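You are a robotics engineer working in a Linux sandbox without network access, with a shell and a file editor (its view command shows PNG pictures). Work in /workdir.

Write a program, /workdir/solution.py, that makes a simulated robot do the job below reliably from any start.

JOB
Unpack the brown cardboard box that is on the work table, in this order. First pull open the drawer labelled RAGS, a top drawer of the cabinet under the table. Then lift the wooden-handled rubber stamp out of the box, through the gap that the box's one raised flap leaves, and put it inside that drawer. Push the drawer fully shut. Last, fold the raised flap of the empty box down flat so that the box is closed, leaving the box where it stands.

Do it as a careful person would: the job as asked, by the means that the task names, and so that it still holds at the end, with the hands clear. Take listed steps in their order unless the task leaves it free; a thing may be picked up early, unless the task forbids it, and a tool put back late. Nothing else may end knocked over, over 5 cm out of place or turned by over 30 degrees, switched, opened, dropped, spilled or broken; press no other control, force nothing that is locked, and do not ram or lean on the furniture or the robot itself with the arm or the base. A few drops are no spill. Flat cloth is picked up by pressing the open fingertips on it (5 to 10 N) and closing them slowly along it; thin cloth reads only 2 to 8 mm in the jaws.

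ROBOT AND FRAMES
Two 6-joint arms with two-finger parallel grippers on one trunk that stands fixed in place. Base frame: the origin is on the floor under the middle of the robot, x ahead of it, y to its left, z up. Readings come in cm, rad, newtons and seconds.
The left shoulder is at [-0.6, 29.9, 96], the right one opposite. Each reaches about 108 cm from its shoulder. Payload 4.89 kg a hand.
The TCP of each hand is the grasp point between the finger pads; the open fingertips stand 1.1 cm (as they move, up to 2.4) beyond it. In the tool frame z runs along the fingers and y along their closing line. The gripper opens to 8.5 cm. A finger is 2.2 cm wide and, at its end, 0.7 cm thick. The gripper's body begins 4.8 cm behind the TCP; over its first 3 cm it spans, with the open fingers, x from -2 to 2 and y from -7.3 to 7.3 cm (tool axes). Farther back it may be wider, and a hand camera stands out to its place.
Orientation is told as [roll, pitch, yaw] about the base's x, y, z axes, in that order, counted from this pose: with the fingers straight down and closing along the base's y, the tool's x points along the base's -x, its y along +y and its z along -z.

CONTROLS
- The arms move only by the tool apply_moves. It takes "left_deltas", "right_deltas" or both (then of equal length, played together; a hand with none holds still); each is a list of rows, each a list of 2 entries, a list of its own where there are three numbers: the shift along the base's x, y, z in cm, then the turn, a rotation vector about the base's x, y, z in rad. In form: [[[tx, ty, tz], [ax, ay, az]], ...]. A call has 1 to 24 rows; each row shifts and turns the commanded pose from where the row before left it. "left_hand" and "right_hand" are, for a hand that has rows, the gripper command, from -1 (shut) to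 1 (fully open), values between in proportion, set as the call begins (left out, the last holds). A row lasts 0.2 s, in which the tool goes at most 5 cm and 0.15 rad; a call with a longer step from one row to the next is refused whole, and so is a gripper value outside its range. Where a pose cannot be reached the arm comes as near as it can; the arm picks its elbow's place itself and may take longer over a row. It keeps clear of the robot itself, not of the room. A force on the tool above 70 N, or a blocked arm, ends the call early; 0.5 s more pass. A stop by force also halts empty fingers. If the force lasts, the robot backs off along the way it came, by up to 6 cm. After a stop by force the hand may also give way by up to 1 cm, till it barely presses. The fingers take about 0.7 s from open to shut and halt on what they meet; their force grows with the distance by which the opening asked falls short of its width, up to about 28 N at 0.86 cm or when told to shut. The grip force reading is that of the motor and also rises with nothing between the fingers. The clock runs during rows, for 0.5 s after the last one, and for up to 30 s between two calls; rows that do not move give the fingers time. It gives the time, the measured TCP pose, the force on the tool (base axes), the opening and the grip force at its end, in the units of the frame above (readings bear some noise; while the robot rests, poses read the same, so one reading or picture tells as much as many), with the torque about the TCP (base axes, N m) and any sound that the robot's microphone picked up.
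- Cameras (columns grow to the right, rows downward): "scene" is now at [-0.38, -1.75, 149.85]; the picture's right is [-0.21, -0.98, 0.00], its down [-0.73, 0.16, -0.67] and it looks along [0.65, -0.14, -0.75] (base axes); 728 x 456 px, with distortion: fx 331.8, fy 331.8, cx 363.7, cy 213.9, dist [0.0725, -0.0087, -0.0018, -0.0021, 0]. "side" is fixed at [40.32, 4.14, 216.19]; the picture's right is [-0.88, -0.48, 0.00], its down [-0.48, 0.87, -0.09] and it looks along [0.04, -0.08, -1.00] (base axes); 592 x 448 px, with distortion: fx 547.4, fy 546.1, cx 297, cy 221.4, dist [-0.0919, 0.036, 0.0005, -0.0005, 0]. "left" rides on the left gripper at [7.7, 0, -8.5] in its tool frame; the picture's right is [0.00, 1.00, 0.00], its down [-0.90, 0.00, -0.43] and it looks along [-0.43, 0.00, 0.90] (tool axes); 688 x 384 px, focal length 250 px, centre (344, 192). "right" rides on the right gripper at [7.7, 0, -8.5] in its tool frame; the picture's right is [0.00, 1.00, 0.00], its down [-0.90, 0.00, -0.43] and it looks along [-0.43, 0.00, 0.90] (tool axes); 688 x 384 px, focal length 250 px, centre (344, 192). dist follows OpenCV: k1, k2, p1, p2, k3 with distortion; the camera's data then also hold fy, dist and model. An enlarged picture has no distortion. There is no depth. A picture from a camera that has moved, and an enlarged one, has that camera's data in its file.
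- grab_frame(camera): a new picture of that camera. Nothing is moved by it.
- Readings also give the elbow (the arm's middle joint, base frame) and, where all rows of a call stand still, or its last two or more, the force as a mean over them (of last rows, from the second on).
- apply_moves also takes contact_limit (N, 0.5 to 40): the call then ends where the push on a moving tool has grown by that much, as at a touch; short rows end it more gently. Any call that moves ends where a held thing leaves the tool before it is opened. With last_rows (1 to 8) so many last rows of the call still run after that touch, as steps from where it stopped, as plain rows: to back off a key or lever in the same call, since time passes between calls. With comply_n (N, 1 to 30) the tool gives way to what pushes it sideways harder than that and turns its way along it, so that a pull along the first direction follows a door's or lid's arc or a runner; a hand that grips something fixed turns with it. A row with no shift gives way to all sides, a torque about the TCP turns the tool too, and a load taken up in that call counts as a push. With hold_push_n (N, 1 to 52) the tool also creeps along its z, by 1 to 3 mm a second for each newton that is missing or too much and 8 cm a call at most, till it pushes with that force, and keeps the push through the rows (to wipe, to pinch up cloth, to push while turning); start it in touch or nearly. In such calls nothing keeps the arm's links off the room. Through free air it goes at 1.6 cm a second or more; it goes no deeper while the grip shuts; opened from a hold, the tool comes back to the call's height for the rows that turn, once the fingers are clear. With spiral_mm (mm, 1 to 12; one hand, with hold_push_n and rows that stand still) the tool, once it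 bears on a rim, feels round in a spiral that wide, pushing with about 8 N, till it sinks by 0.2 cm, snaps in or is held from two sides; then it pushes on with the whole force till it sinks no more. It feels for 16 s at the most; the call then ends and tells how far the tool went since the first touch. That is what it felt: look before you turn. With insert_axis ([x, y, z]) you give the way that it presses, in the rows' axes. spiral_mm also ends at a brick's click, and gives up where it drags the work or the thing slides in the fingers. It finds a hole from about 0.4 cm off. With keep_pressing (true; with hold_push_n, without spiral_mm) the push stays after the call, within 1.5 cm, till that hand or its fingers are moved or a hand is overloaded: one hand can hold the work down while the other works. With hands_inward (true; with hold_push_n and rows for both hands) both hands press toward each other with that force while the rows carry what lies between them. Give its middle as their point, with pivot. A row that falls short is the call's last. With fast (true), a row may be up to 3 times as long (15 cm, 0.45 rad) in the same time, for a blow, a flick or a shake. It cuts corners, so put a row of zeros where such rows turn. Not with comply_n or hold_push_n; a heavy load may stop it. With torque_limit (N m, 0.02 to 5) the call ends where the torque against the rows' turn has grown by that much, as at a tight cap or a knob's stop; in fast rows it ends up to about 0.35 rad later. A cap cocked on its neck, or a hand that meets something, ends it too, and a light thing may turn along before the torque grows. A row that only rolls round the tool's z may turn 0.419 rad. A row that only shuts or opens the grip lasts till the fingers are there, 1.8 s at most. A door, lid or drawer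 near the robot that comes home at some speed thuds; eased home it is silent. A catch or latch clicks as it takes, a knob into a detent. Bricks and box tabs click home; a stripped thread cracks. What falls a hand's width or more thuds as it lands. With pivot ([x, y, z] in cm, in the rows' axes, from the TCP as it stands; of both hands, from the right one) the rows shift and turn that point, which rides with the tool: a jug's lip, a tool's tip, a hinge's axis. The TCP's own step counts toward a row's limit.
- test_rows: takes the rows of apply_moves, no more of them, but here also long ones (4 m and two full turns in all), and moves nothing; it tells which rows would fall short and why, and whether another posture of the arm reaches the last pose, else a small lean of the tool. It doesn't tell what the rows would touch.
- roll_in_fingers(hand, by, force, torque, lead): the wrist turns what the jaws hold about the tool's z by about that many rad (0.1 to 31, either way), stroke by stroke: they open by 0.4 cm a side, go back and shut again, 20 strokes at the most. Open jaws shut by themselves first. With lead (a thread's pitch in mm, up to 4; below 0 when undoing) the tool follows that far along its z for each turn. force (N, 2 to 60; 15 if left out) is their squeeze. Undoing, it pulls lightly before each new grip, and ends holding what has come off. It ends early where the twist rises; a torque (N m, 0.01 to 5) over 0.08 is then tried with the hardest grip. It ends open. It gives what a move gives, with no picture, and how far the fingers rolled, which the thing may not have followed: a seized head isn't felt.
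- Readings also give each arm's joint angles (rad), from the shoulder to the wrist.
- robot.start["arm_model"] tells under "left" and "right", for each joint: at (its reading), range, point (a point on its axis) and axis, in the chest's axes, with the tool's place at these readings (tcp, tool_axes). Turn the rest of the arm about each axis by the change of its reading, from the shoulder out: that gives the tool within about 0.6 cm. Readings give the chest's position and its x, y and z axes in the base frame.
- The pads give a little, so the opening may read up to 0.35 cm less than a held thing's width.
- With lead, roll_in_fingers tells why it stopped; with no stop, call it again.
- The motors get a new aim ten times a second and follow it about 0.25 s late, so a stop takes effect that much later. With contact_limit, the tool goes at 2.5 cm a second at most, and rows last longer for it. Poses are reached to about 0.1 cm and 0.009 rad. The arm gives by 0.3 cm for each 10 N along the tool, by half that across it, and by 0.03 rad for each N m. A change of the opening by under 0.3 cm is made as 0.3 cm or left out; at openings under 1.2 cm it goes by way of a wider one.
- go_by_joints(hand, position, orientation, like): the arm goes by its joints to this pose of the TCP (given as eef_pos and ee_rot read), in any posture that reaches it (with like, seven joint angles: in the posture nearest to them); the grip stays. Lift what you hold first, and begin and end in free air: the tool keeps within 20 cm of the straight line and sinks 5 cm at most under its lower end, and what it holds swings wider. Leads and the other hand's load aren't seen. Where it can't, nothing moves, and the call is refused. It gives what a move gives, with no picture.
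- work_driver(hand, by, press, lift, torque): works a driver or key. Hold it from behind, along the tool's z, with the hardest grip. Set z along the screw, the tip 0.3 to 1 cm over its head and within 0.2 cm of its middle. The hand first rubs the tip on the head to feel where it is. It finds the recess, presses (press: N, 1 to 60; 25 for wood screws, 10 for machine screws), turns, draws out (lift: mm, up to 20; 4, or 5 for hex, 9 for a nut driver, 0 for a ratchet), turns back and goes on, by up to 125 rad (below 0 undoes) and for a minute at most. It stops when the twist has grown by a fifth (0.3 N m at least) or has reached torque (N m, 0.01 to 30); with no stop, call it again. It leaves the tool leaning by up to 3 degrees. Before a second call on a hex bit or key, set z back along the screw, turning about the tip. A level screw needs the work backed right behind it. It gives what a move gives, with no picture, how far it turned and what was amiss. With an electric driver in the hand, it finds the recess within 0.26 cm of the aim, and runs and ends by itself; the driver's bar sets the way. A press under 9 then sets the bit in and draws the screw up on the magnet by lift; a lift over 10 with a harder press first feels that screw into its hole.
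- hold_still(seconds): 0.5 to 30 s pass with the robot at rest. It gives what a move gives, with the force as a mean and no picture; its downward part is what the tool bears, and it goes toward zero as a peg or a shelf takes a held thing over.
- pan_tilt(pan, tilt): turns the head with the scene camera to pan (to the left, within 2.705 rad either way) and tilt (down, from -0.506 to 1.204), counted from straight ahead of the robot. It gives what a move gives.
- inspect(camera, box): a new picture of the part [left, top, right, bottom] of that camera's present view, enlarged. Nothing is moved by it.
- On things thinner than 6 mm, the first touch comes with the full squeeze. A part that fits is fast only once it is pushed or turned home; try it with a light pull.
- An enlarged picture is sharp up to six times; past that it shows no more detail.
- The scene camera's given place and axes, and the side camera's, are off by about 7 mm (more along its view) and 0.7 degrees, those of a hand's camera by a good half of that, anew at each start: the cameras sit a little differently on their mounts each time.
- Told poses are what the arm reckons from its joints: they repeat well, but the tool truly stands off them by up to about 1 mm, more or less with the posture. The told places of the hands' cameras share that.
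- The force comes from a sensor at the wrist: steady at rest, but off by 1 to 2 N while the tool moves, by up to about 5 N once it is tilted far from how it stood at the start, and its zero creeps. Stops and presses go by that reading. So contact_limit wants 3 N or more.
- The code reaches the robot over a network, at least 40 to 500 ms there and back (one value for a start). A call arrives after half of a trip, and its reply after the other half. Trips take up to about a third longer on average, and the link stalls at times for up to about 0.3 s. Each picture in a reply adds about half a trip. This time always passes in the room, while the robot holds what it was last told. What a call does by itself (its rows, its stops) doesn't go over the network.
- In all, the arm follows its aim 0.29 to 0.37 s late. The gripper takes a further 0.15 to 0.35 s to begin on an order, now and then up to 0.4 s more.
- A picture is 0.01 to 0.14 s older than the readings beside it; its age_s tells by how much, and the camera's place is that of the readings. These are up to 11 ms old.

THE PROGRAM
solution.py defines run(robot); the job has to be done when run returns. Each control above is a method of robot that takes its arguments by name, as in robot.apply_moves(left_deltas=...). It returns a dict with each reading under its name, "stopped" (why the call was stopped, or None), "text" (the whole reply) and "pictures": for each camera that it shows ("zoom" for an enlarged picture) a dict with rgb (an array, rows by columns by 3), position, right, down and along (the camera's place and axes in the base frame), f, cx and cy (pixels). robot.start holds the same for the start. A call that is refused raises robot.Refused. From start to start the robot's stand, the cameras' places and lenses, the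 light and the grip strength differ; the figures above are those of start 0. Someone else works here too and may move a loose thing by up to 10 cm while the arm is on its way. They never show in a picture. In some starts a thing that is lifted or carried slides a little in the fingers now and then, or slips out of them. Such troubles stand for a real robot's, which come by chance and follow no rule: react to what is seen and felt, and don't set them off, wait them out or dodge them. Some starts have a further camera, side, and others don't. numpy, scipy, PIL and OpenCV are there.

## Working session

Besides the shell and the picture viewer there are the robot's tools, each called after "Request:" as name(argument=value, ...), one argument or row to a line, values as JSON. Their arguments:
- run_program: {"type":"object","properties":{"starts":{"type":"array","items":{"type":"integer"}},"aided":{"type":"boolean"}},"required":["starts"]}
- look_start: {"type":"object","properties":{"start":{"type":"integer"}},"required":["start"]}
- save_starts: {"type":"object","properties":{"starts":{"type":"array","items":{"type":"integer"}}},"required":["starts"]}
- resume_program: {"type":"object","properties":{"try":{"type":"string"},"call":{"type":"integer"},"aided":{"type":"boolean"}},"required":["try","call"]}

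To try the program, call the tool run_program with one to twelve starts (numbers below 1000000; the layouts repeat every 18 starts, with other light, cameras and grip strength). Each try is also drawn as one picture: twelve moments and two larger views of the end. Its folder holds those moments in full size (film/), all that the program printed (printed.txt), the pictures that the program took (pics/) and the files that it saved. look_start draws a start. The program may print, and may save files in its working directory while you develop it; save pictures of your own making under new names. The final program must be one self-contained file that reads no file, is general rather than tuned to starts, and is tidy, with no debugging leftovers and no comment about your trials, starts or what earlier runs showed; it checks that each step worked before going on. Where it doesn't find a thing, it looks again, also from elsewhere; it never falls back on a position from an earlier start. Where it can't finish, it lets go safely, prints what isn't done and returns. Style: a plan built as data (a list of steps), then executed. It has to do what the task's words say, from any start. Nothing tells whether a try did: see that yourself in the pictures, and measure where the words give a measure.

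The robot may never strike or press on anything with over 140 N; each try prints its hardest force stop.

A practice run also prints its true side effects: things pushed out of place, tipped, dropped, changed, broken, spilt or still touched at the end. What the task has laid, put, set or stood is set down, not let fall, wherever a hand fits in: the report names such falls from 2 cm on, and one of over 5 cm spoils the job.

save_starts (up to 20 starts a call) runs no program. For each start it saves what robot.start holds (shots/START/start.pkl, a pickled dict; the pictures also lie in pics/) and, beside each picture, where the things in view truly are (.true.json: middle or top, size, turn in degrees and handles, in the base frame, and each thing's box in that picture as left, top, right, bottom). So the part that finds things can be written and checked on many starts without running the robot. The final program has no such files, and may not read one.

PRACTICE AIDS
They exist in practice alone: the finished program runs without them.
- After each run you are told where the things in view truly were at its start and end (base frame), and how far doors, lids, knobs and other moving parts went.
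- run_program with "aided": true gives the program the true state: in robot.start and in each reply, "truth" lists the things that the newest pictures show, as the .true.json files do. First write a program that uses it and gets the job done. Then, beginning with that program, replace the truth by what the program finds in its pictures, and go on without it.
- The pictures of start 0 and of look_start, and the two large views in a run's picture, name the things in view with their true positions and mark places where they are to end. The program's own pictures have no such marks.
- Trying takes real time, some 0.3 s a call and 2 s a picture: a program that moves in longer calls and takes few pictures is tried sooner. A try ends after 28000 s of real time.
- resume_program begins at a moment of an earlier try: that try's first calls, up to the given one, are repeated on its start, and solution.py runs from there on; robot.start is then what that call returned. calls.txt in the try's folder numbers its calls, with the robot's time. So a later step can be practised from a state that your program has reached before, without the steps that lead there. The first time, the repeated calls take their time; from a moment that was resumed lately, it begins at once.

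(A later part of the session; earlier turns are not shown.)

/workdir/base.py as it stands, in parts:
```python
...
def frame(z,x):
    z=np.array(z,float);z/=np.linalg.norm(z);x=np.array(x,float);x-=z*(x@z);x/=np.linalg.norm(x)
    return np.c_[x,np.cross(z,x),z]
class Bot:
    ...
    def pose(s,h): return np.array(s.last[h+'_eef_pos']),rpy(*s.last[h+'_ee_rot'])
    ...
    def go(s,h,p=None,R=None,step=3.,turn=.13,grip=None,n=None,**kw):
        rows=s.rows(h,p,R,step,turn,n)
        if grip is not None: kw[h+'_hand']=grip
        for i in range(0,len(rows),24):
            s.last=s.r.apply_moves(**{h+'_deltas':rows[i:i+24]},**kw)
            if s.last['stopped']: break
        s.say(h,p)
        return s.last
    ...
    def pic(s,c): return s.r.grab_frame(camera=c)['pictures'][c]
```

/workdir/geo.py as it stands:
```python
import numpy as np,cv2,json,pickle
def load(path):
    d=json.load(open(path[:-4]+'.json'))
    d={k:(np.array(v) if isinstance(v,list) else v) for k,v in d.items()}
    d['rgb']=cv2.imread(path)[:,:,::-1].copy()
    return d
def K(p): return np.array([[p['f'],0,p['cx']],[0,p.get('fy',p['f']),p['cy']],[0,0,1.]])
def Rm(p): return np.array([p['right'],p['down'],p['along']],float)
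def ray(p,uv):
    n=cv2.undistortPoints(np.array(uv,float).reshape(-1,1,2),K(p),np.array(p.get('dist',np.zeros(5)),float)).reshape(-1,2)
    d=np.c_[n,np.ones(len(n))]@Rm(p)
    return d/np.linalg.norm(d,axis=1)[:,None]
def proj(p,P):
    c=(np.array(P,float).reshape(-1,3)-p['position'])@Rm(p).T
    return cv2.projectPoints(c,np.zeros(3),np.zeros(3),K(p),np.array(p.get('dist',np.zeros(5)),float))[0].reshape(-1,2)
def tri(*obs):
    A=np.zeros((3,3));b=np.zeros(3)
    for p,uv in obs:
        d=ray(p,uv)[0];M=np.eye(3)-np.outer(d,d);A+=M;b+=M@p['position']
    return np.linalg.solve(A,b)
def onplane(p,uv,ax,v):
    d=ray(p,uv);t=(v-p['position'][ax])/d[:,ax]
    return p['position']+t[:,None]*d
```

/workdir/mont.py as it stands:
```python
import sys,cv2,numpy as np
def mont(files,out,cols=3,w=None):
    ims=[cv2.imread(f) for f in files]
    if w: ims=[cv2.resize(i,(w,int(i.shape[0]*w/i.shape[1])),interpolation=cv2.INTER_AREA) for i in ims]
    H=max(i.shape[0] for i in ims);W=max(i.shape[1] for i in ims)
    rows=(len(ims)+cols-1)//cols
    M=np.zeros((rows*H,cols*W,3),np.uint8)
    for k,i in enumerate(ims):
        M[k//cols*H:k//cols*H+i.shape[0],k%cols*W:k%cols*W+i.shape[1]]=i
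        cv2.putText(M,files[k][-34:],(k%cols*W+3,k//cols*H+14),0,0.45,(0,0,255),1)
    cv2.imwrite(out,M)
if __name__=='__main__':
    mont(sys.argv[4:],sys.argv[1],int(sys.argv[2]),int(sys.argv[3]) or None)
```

View /tmp/a.png

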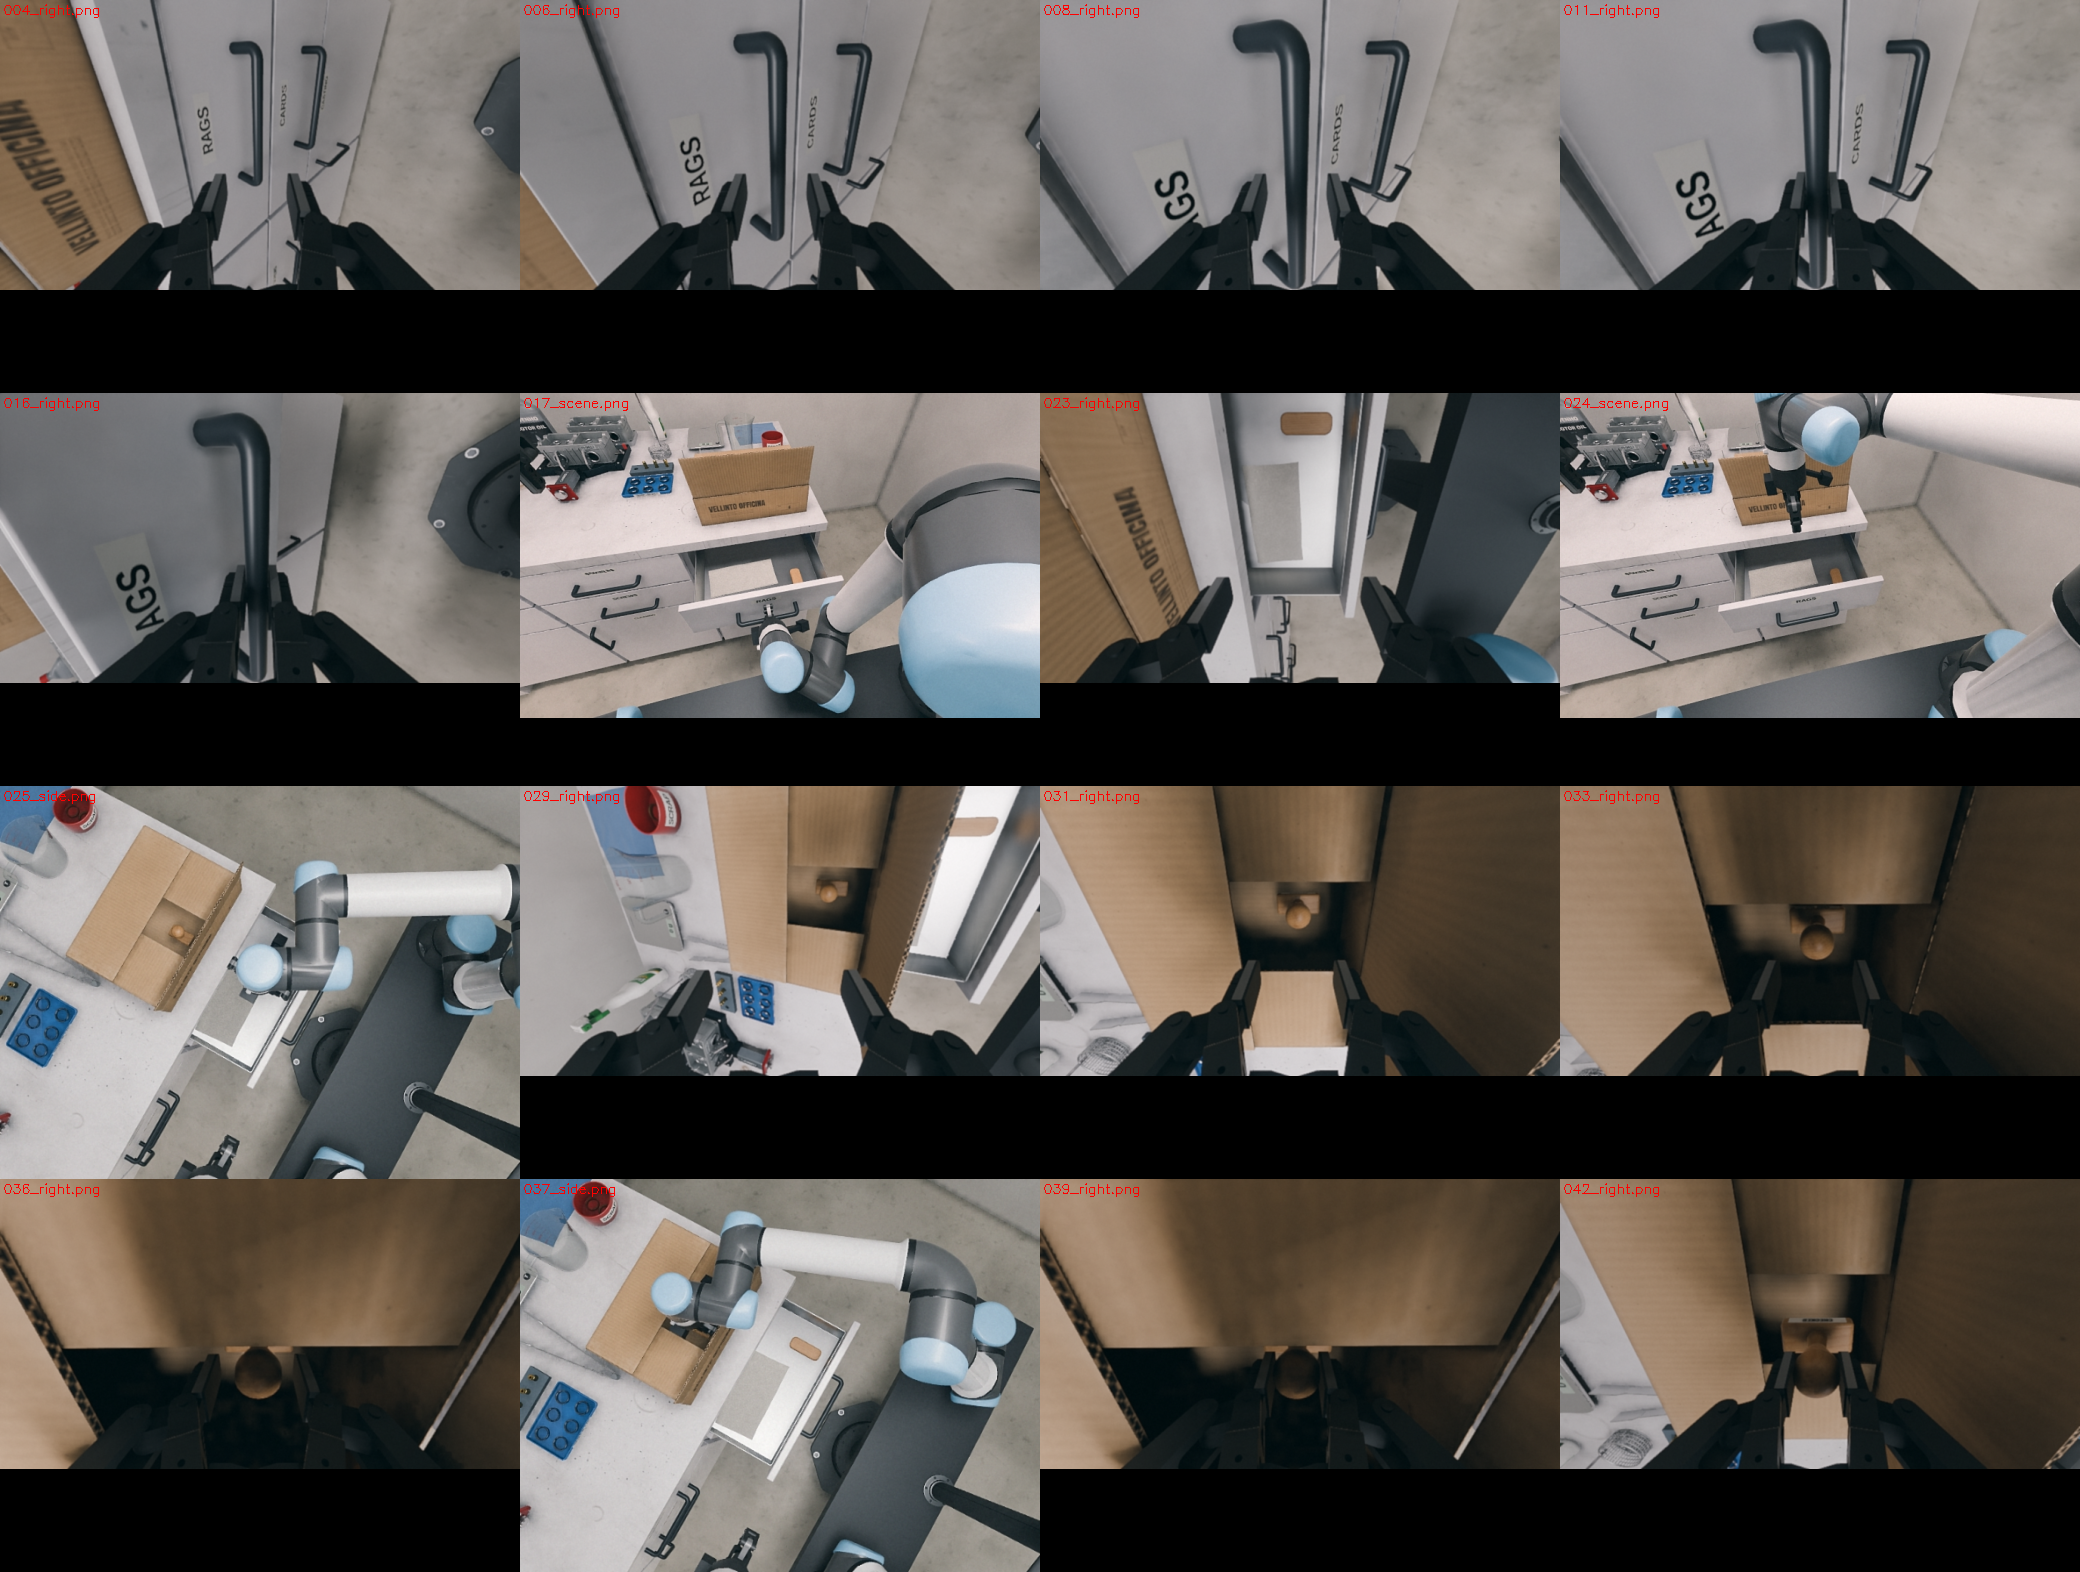

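View /tmp/b.png

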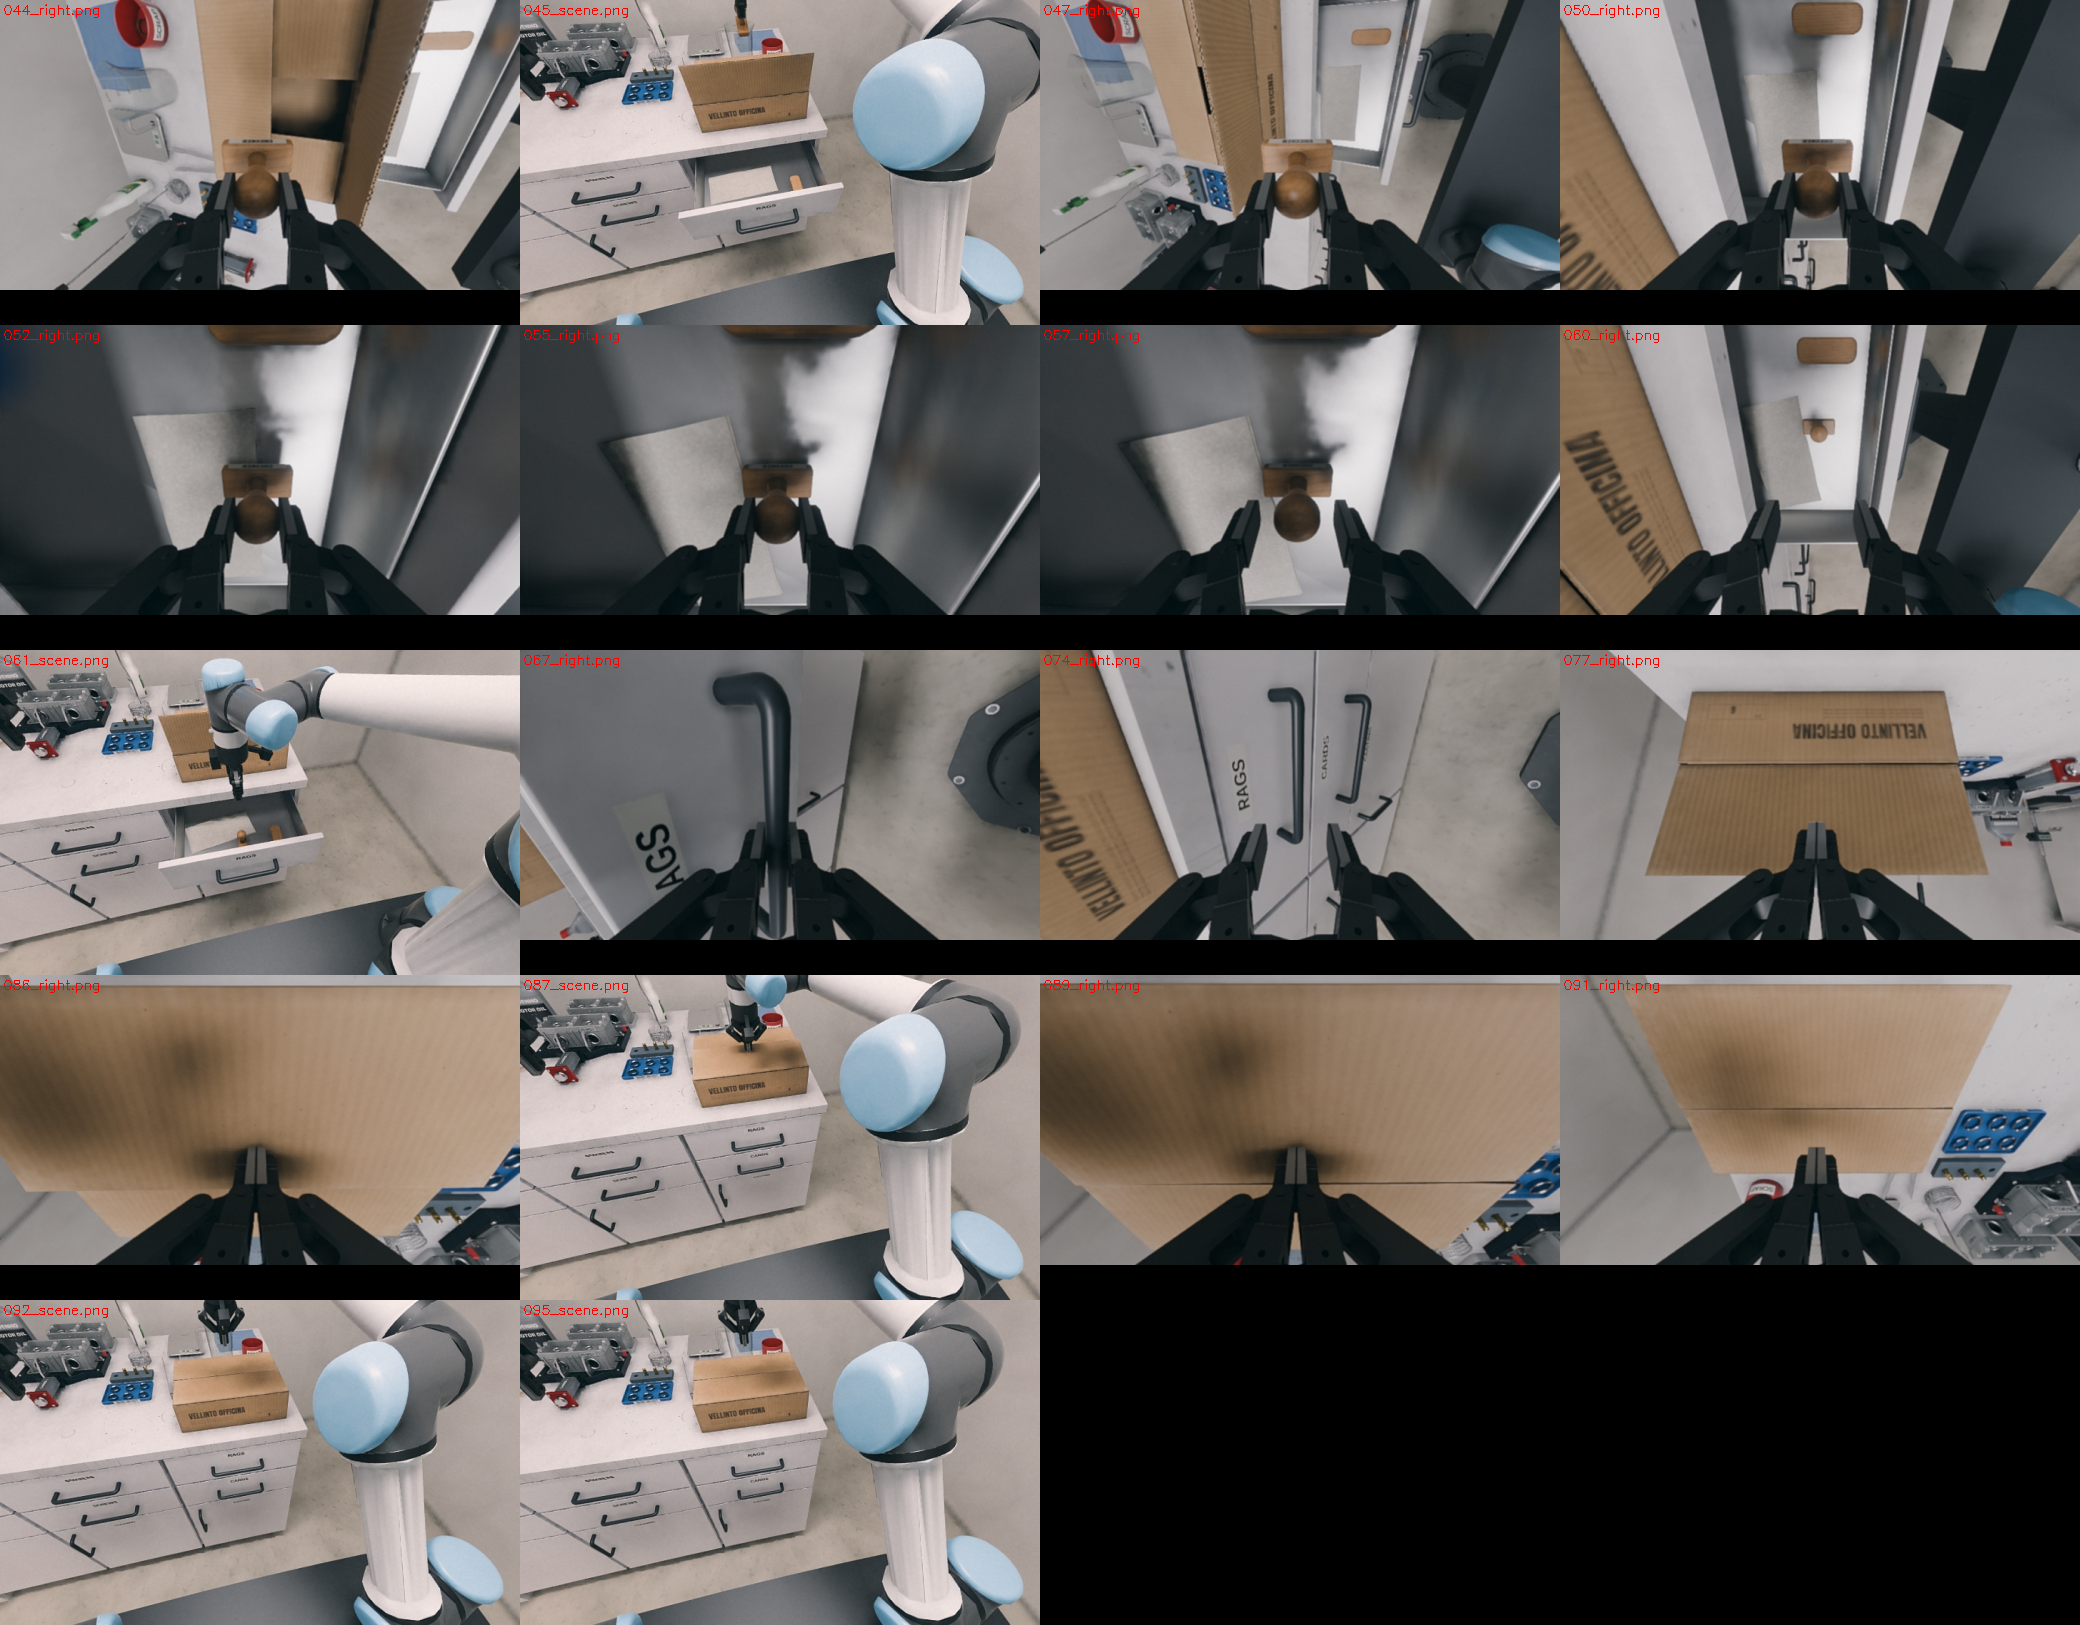

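```bash
cd /workdir; sed -n 44,54p runs/003_start0/calls.txt; cat base.py > solution.py; cat >> solution.py <<'E'
def run(robot):
    b=Bot(robot);h='right'
    Rv=frame([0,0,-1],[0,-1,0]);a=np.radians(20)
    Rl=frame([np.sin(a),0,-np.cos(a)],[0,-1,0])
    b.go(h,[45,-6,127],Rl);b.go(h,[68.4,-6,127],Rl);b.go(h,[68.4,-6,112],Rv)
    for g in (0.2,0.05):
        for x in (68.4,68.8,69.3,70,70.7,71.4):
            b.go(h,[x,-6,107],Rv,grip=g)
            b.go(h,[x,-6,97.5],Rv,step=.4,contact_limit=3.5);print(b.last['stopped'])
            b.go(h,b.pose(h)[0]+[0,0,3])
    b.go(h,[68.4,-6,112],Rv)
    for y in (-3.5,-2.5,-8.5,-9.5):
        b.go(h,[68.4,y,107],Rv,grip=.05)
        b.go(h,[68.4,y,97.5],Rv,step=.4,contact_limit=3.5);print(b.last['stopped'])
        b.go(h,[68.4,y,107])
    b.go(h,[68.4,-6,127],Rl);b.go(h,[40,-6,127],Rl)
    b.go(h,[38,-8,120],frame([0,0,-1],[-1,0,0]),grip=.1)
    robot.pan_tilt(pan=-.1,tilt=.5)
    b.pic('scene')
    b.go(h,[38,-8,120],Rv);b.pic('scene')
    b.go('left',[38,14,122],frame([0,-np.sin(1.1),-np.cos(1.1)],[0,1,0]));b.pic('left')
    b.go(h,[38,-8,120],frame([0,0,-1],[-1,0,0]));b.pic('left')
E
```

```text
44 64.0 s grab_frame
45 66.9 s apply_moves
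46 67.1 s grab_frame
47 69.6 s apply_moves
48 69.8 s grab_frame
49 72.4 s apply_moves
50 72.7 s grab_frame
51 73.1 s grab_frame
52 75.5 s apply_moves
53 77.8 s apply_moves
54 80.6 s apply_moves
```

Request:
resume_program(
  try="003_start0",
  call=49,
  aided=true,
)

```text
start 0: the program ran to its end; ended at 206 s after 63 calls; force stops 0; side effects: none; picture: runs/004_start0/film.png
truly, at the start (base frame, cm): rag drawer middle [69.4, -4.5, 80.0], slid to 0.0 (shut 0.0, open 40.0); rubber stamp middle [69.0, -6.0, 98.5], turned 0.0 degrees; cardboard box front flap middle [61.1, -6.0, 112.2], turned to 6.0 degrees (shut -90.0, open 60.0); cardboard box right flap middle [75.0, -17.6, 105.2], turned to -90.0 degrees (shut -90.0, open 60.0); cardboard box left flap middle [75.0, 5.6, 105.2], turned to -90.0 degrees (shut -90.0, open 60.0)
truly, at the end (base frame, cm): rag drawer middle [48.3, -4.5, 80.0], slid to 21.12 (shut 0.0, open 40.0); rubber stamp middle [45.2, -4.6, 79.6], turned 0.0 degrees; rag drawer top [57.9, -4.5, 75.7], turned 0.0 degrees; cardboard box front flap middle [58.4, -6.0, 109.0], turned to 60.0 degrees (shut -90.0, open 60.0); cardboard box right flap middle [77.3, -17.6, 105.2], turned to -90.0 degrees (shut -90.0, open 60.0); cardboard box left flap middle [77.2, 5.6, 105.2], turned to -90.0 degrees (shut -90.0, open 60.0); nail brush middle [43.9, -17.0, 77.4], turned 0.0 degrees
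truly, parts that move: rag drawer slides from 0 (shut) to 400 (open) mm: 0 at the start, 0 to 211.2 on the way, 211.2 at the end; cardboard box front flap turns from -90 (shut) to 60 (open) degrees: 6 at the start, 6 to 60 on the way, 60 at the end; cardboard box right flap turns from -90 (shut) to 60 (open) degrees: -90 at the start, -90 to -90 on the way, -90 at the end; cardboard box left flap turns from -90 (shut) to 60 (open) degrees: -90 at the start, -90 to -90 on the way, -90 at the end; card drawer slides from 0 (shut) to 400 (open) mm: 0 at the start, 0 to 0 on the way, 0 at the end; cardboard box back flap turns from -90 (shut) to 60 (open) degrees: -90 at the start, -90 to -89.9 on the way, -90 at the end
e tool got []
stopped in row 10 (right hand): the force on the tool changed by as much as was asked; the commanded pose now lies on the row's line, as far along as the tool got
t=177.9 right want [ 68.4  -8.5 107. ] at [68.41, -8.46, 107.01] [0.0, 0.004, 1.571] F [-0.1, 0.2, -0.7] M [-0.01, -0.02, -0.01] open 4.44 0.0 q [0.304, 0.503, 0.0, 1.121, 1.62, 1.574, -1.265] STOP None []
t=179.0 right want [ 68.4  -9.5 107. ] at [68.39, -9.47, 107.01] [0.002, 0.004, 1.571] F [0.2, 0.1, -0.7] M [0.0, 0.04, 0.0] open 4.44 0.1 q [0.29, 0.489, 0.0, 1.14, 1.627, 1.574, -1.279] STOP None []
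t=181.8 right want [68.4 -9.5 97.5] at [68.42, -9.5, 103.93] [0.004, 0.005, 1.571] F [0.5, 0.1, 0.6] M [-0.01, 0.06, 0.02] open 4.44 0.0 q [0.29, 0.499, 0.0, 1.203, 1.696, 1.574, -1.279] STOP stopped in row 10 (right hand): the force on the tool changed by as much as was asked; the commanded pose now lies on the row's line, as far along as the tool got []
stopped in row 10 (right hand): the force on the tool changed by as much as was asked; the commanded pose now lies on the row's line, as far along as the tool got
t=183.1 right want [ 68.4  -9.5 107. ] at [68.36, -9.49, 106.99] [0.0, -0.003, 1.571] F [0.6, 0.0, -0.8] M [0.0, 0.09, 0.0] open 4.44 0.0 q [0.288, 0.487, 0.0, 1.145, 1.634, 1.567, -1.283] STOP None []
t=185.4 right want [ 68.4  -6.  127. ] at [68.4, -5.96, 127.0] [-0.342, 0.0, 1.571] F [1.0, -0.4, -0.5] M [0.06, 0.09, 0.01] open 4.44 0.1 q [0.379, 0.407, 0.0, 0.864, 1.59, 1.695, -1.211] STOP None []
t=188.4 right want [ 40  -6 127] at [40.05, -6.01, 127.03] [-0.351, -0.002, 1.571] F [1.3, 0.0, 0.1] M [0.0, 0.16, 0.0] open 4.44 0.0 q [0.641, -0.133, 0.0, 1.477, 1.63, 1.775, -0.958] STOP None []
t=191.9 right want [ 38  -8 120] at [37.96, -7.92, 120.02] [0.002, -0.002, -0.001] F [0.6, 0.0, -0.2] M [0.0, 0.09, 0.0] open 4.76 0.0 q [0.525, -0.096, 0.0, 1.517, 1.422, 1.571, 0.527] STOP None []
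t=197.3 right want [ 38  -8 120] at [37.95, -8.1, 120.0] [-0.002, 0.0, 1.573] F [0.4, 0.1, 0.2] M [0.0, 0.05, 0.01] open 4.76 0.0 q [0.524, -0.098, 0.0, 1.518, 1.421, 1.571, -1.049] STOP None []
t=201.6 left want [ 38  14 122] at [38.04, 13.99, 122.07] [-0.003, -1.1, -1.564] F [0.4, -1.6, 1.7] M [0.31, 0.04, -0.09] open 8.52 0.0 q [-0.225, -0.452, 0.0, 1.951, 1.091, 0.518, -2.032] STOP None []
t=205.5 right want [ 38  -8 120] at [37.99, -7.94, 120.01] [-0.004, 0.0, 0.002] F [0.7, -0.6, -0.8] M [0.09, 0.1, 0.0] open 4.76 0.2 q [0.527, -0.093, 0.0, 1.511, 1.417, 1.574, 0.525] STOP None []
```

```bash
cd /workdir; grep '^t=' runs/004_start0/printed.txt | sed -e 's/ q \[.*\] STOP/ STOP/' | cut -c1-170 | awk 'NR<4 || /97.5\]/'; ls runs/004_start0/pics
```

```text
t=75.0 right want [ 45  -6 127] at [44.92, -5.98, 127.0] [-0.344, 0.001, 1.571] F [0.9, -0.5, -0.1] M [0.07, 0.1, 0.02] open 5.17 0.1 STOP None []
t=77.5 right want [ 68.4  -6.  127. ] at [68.55, -5.99, 126.93] [-0.351, 0.006, 1.571] F [0.4, -0.2, -0.3] M [0.03, 0.0, 0.0] open 5.17 0.1 STOP None []
t=79.4 right want [ 68.4  -6.  112. ] at [68.34, -5.95, 112.04] [-0.002, -0.007, 1.571] F [0.0, -0.1, 0.5] M [0.02, 0.0, 0.02] open 5.17 0.1 STOP None []
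t=85.9 right want [68.4 -6.  97.5] at [68.46, -5.97, 99.49] [0.002, 0.0, 1.571] F [0.2, -0.3, 0.3] M [0.04, 0.04, 0.0] open 5.17 0.1 STOP stopped in row 22 (right hand): 
t=93.3 right want [68.8 -6.  97.5] at [68.8, -6.01, 99.51] [0.0, 0.0, 1.571] F [-0.4, -0.6, 0.2] M [0.09, -0.04, 0.0] open 5.17 0.0 STOP stopped in row 21 (right hand): t
t=100.1 right want [69.3 -6.  97.5] at [69.33, -5.97, 101.03] [0.0, 0.0, 1.571] F [-0.1, -0.7, -0.7] M [0.1, -0.02, 0.0] open 5.17 0.1 STOP stopped in row 18 (right hand)
t=105.5 right want [70.  -6.  97.5] at [70.02, -5.98, 103.28] [-0.003, 0.0, 1.569] F [-0.7, -0.8, 0.7] M [0.07, -0.03, 0.02] open 5.17 0.0 STOP stopped in row 11 (right h
t=110.7 right want [70.7 -6.  97.5] at [70.76, -6.04, 103.7] [-0.001, 0.002, 1.569] F [-1.0, -0.6, 0.7] M [0.05, -0.1, -0.01] open 5.17 0.0 STOP stopped in row 11 (right 
t=115.6 right want [71.4 -6.  97.5] at [71.39, -6.01, 104.06] [0.0, 0.002, 1.569] F [0.0, -0.5, 0.8] M [0.06, 0.02, 0.01] open 5.17 0.1 STOP stopped in row 10 (right hand
t=123.0 right want [68.4 -6.  97.5] at [68.43, -6.03, 100.58] [0.002, 0.0, 1.571] F [0.3, -0.2, -0.6] M [0.04, 0.04, -0.01] open 4.44 0.0 STOP stopped in row 19 (right ha
t=130.7 right want [68.8 -6.  97.5] at [68.82, -6.0, 98.92] [0.0, 0.0, 1.571] F [-0.2, -0.7, 1.1] M [0.02, -0.01, 0.01] open 4.44 0.1 STOP stopped in row 23 (right hand):
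t=138.4 right want [69.3 -6.  97.5] at [69.27, -5.96, 98.92] [-0.003, 0.002, 1.571] F [0.1, -0.4, 0.8] M [0.04, -0.09, 0.0] open 4.44 0.1 STOP stopped in row 23 (right ha
t=146.2 right want [70.  -6.  97.5] at [69.98, -5.98, 98.93] [0.0, -0.002, 1.571] F [0.1, -0.2, 1.1] M [0.02, -0.08, 0.01] open 4.49 0.1 STOP stopped in row 23 (right han
t=153.3 right want [70.7 -6.  97.5] at [70.76, -6.0, 100.26] [0.002, -0.002, 1.571] F [0.5, 0.1, -0.3] M [-0.01, 0.08, -0.01] open 4.44 0.1 STOP stopped in row 20 (right 
t=159.6 right want [71.4 -6.  97.5] at [71.4, -5.97, 101.74] [-0.002, 0.003, 1.571] F [0.2, 0.2, -1.1] M [-0.03, 0.03, 0.0] open 4.44 0.0 STOP stopped in row 16 (right ha
t=166.2 right want [68.4 -3.5 97.5] at [68.47, -3.42, 104.24] [0.002, 0.003, 1.571] F [0.4, -0.2, -0.5] M [0.03, 0.06, -0.01] open 4.44 0.0 STOP stopped in row 9 (right h
t=171.2 right want [68.4 -2.5 97.5] at [68.32, -2.51, 103.99] [0.002, -0.003, 1.569] F [1.0, 0.0, 0.3] M [0.01, 0.11, 0.0] open 4.44 0.1 STOP stopped in row 10 (right han
t=176.6 right want [68.4 -8.5 97.5] at [68.47, -8.49, 103.88] [0.004, 0.005, 1.569] F [1.1, 0.4, 1.2] M [-0.03, 0.11, 0.0] open 4.44 0.0 STOP stopped in row 10 (right han
t=181.8 right want [68.4 -9.5 97.5] at [68.42, -9.5, 103.93] [0.004, 0.005, 1.571] F [0.5, 0.1, 0.6] M [-0.01, 0.06, 0.02] open 4.44 0.0 STOP stopped in row 10 (right han
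135_scene.json
135_scene.png
137_scene.json
137_scene.png
139_left.json
139_left.png
141_left.json
141_left.png
```

View /workdir/runs/004_start0/film.png

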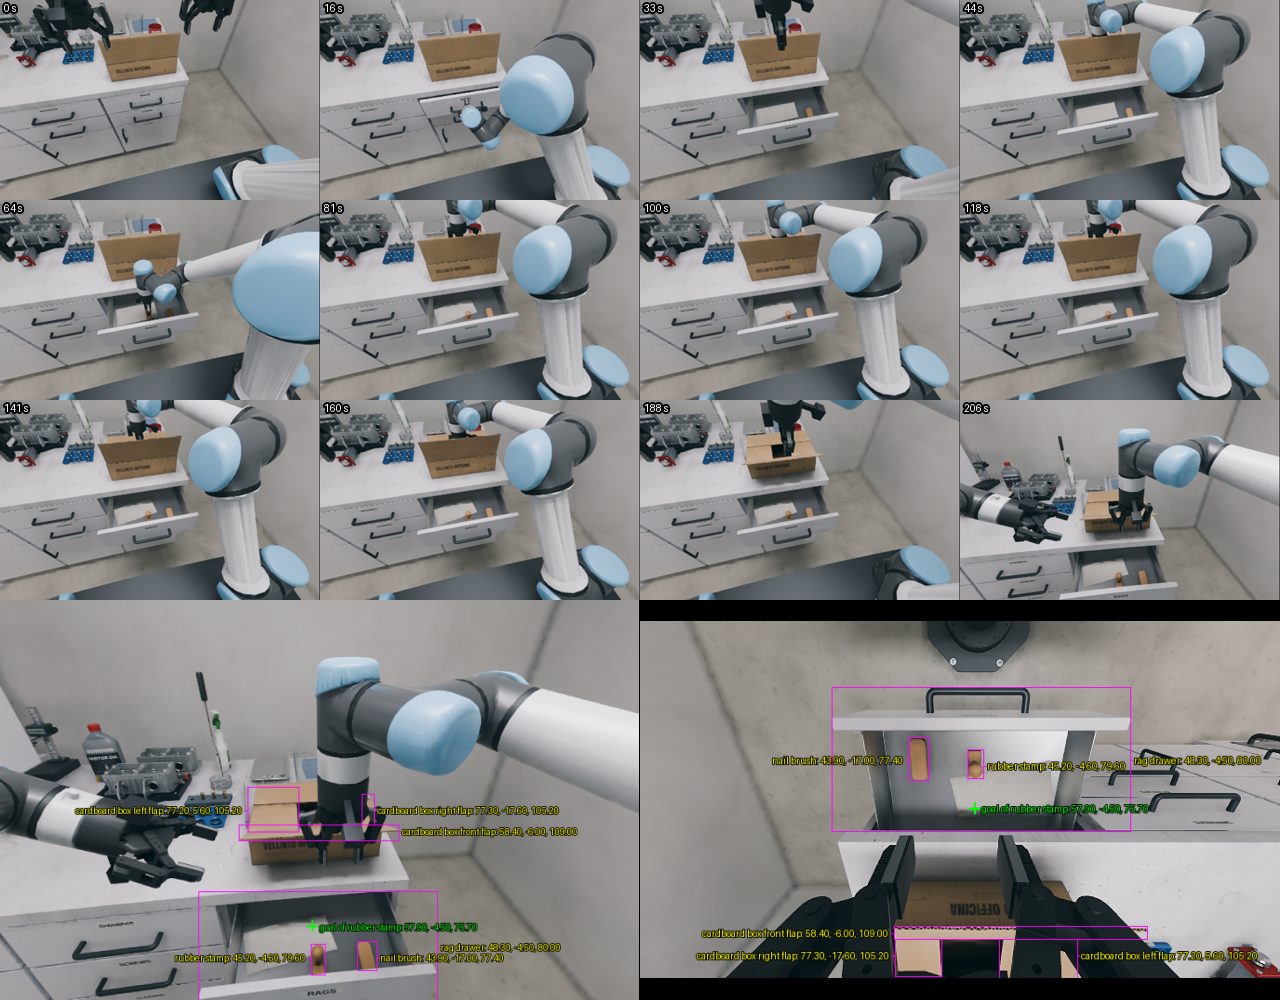

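```bash
cd /workdir; python3 -c "
from geo import *
import cv2
def ortho(p,o,u,v,ur,vr,s=30):
    U,V=np.meshgrid(np.arange(ur[0]*s,ur[1]*s)/s,np.arange(vr[0]*s,vr[1]*s)/s)
    P=np.array(o)+U[...,None]*np.array(u)+V[...,None]*np.array(v)
    m=proj(p,P.reshape(-1,3)).reshape(*U.shape,2).astype('f4')
    im=cv2.remap(p['rgb'][:,:,::-1],m[...,0],m[...,1],cv2.INTER_CUBIC)
    im=(255*(im/255.)**.55).astype('u1').copy()
    for a in range(ur[0],ur[1]):
        cv2.line(im,((a-ur[0])*s,0),((a-ur[0])*s,2000),(0,0,255) if a%5==0 else (0,200,0),1)
    for a in range(vr[0],vr[1]):
        cv2.line(im,(0,(a-vr[0])*s),(2000,(a-vr[0])*s),(0,0,255) if a%5==0 else (0,200,0),1)
    return im
a=ortho(load('runs/004_start0/pics/139_left.png'),[37.95,-8.1,120],[1,0,0],[0,0,-1],(-10,10),(-17,4))
b=ortho(load('runs/004_start0/pics/141_left.png'),[37.99,-7.94,120],[1,0,0],[0,0,-1],(-12,8),(-17,4))
cv2.imwrite('/tmp/c.png',np.hstack([a,b]))
"; python3 mont.py /tmp/a.png 2 0 runs/004_start0/pics/*.png
```

```text
(no output)
```

View /tmp/c.png

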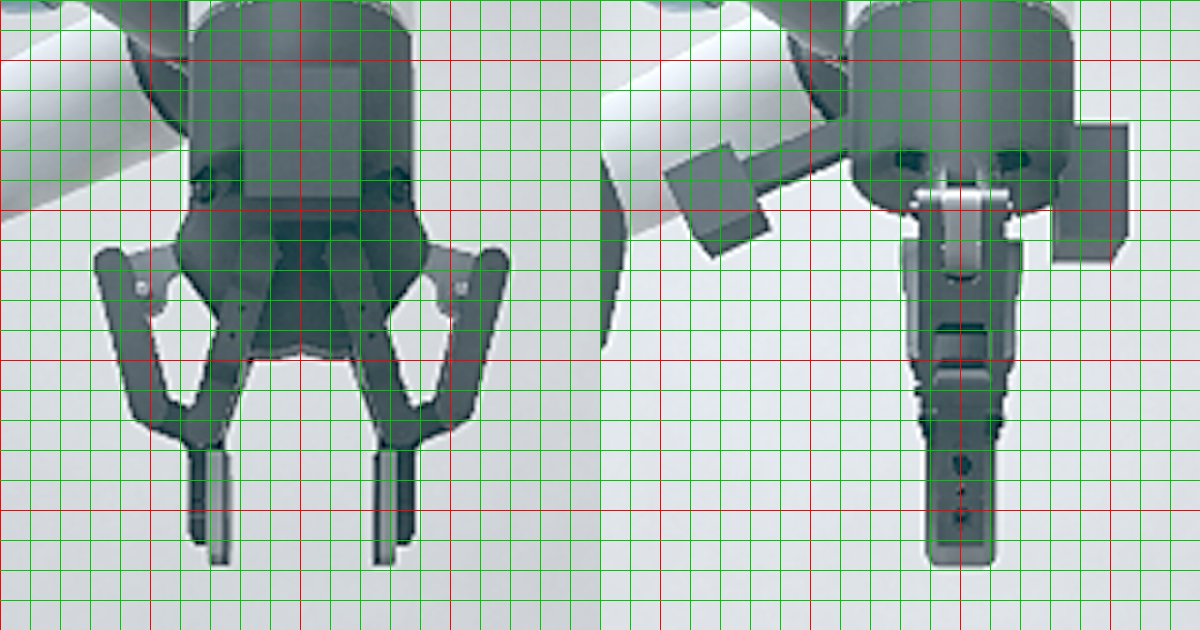

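View /tmp/a.png

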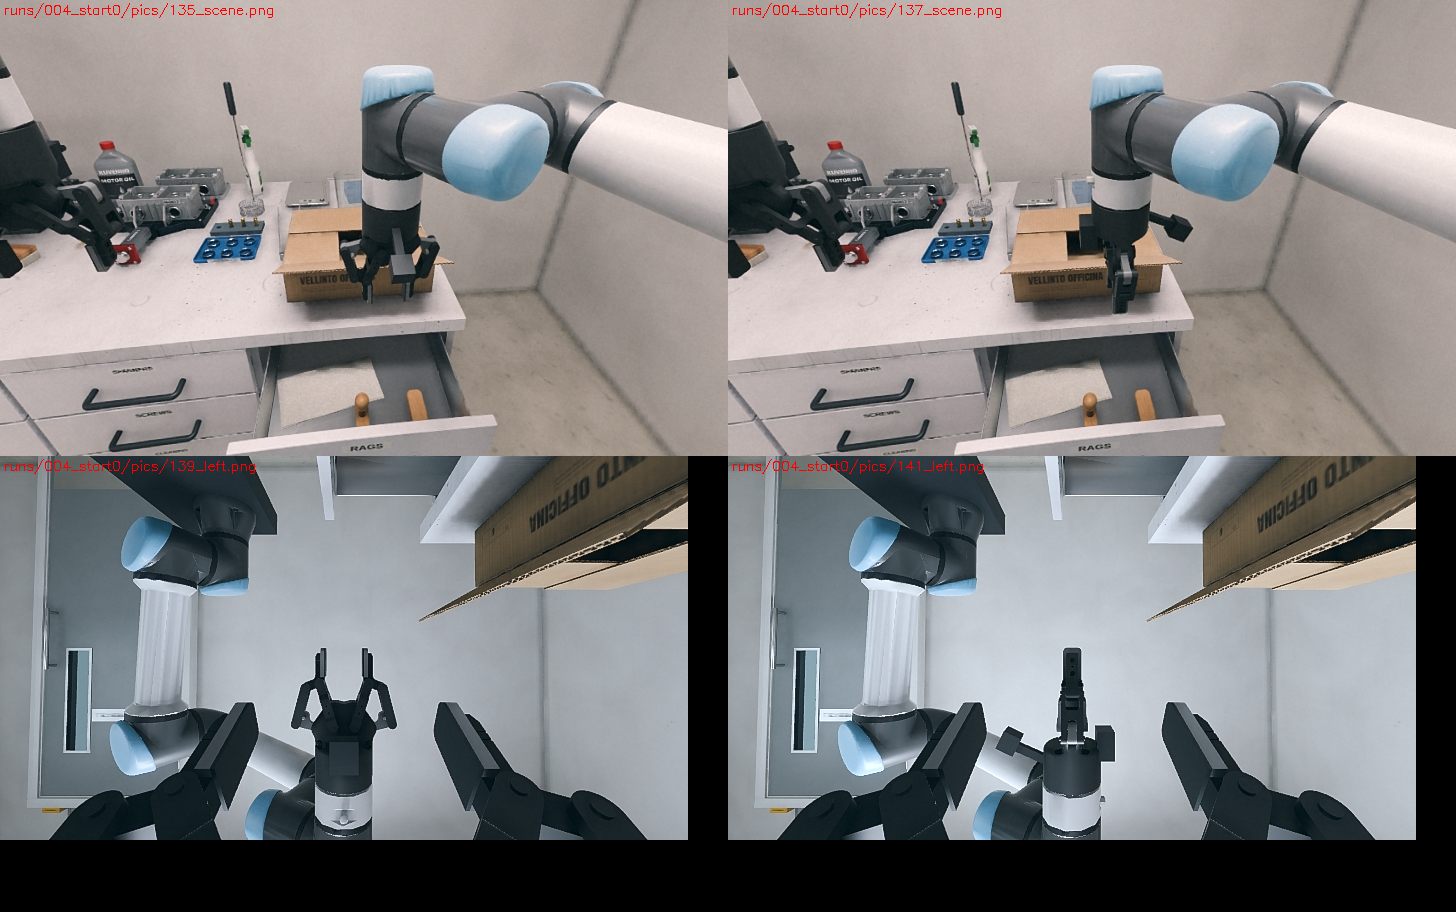

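```bash
cd /workdir; python3 -c "
from geo import *
rows=[]
for c in ('left','right'):
  for k in range(0,12,3):
    r=[]
    for i in range(k,k+3):
        im=cv2.imread(f'shots/{i}/pics/000_{c}.png')[225:325,190:500]
        im=(255*(im/255.)**.6).astype('u1')
        im=cv2.resize(im,None,fx=2,fy=2,interpolation=cv2.INTER_CUBIC)
        cv2.line(im,(0,40),(700,40),(0,0,255));cv2.line(im,(124,0),(124,200),(0,0,255));cv2.line(im,(492,0),(492,200),(0,0,255))
        r.append(im)
    rows.append(np.hstack(r))
cv2.imwrite('/tmp/c.png',np.vstack(rows))
"
```

```text
(no output)
```

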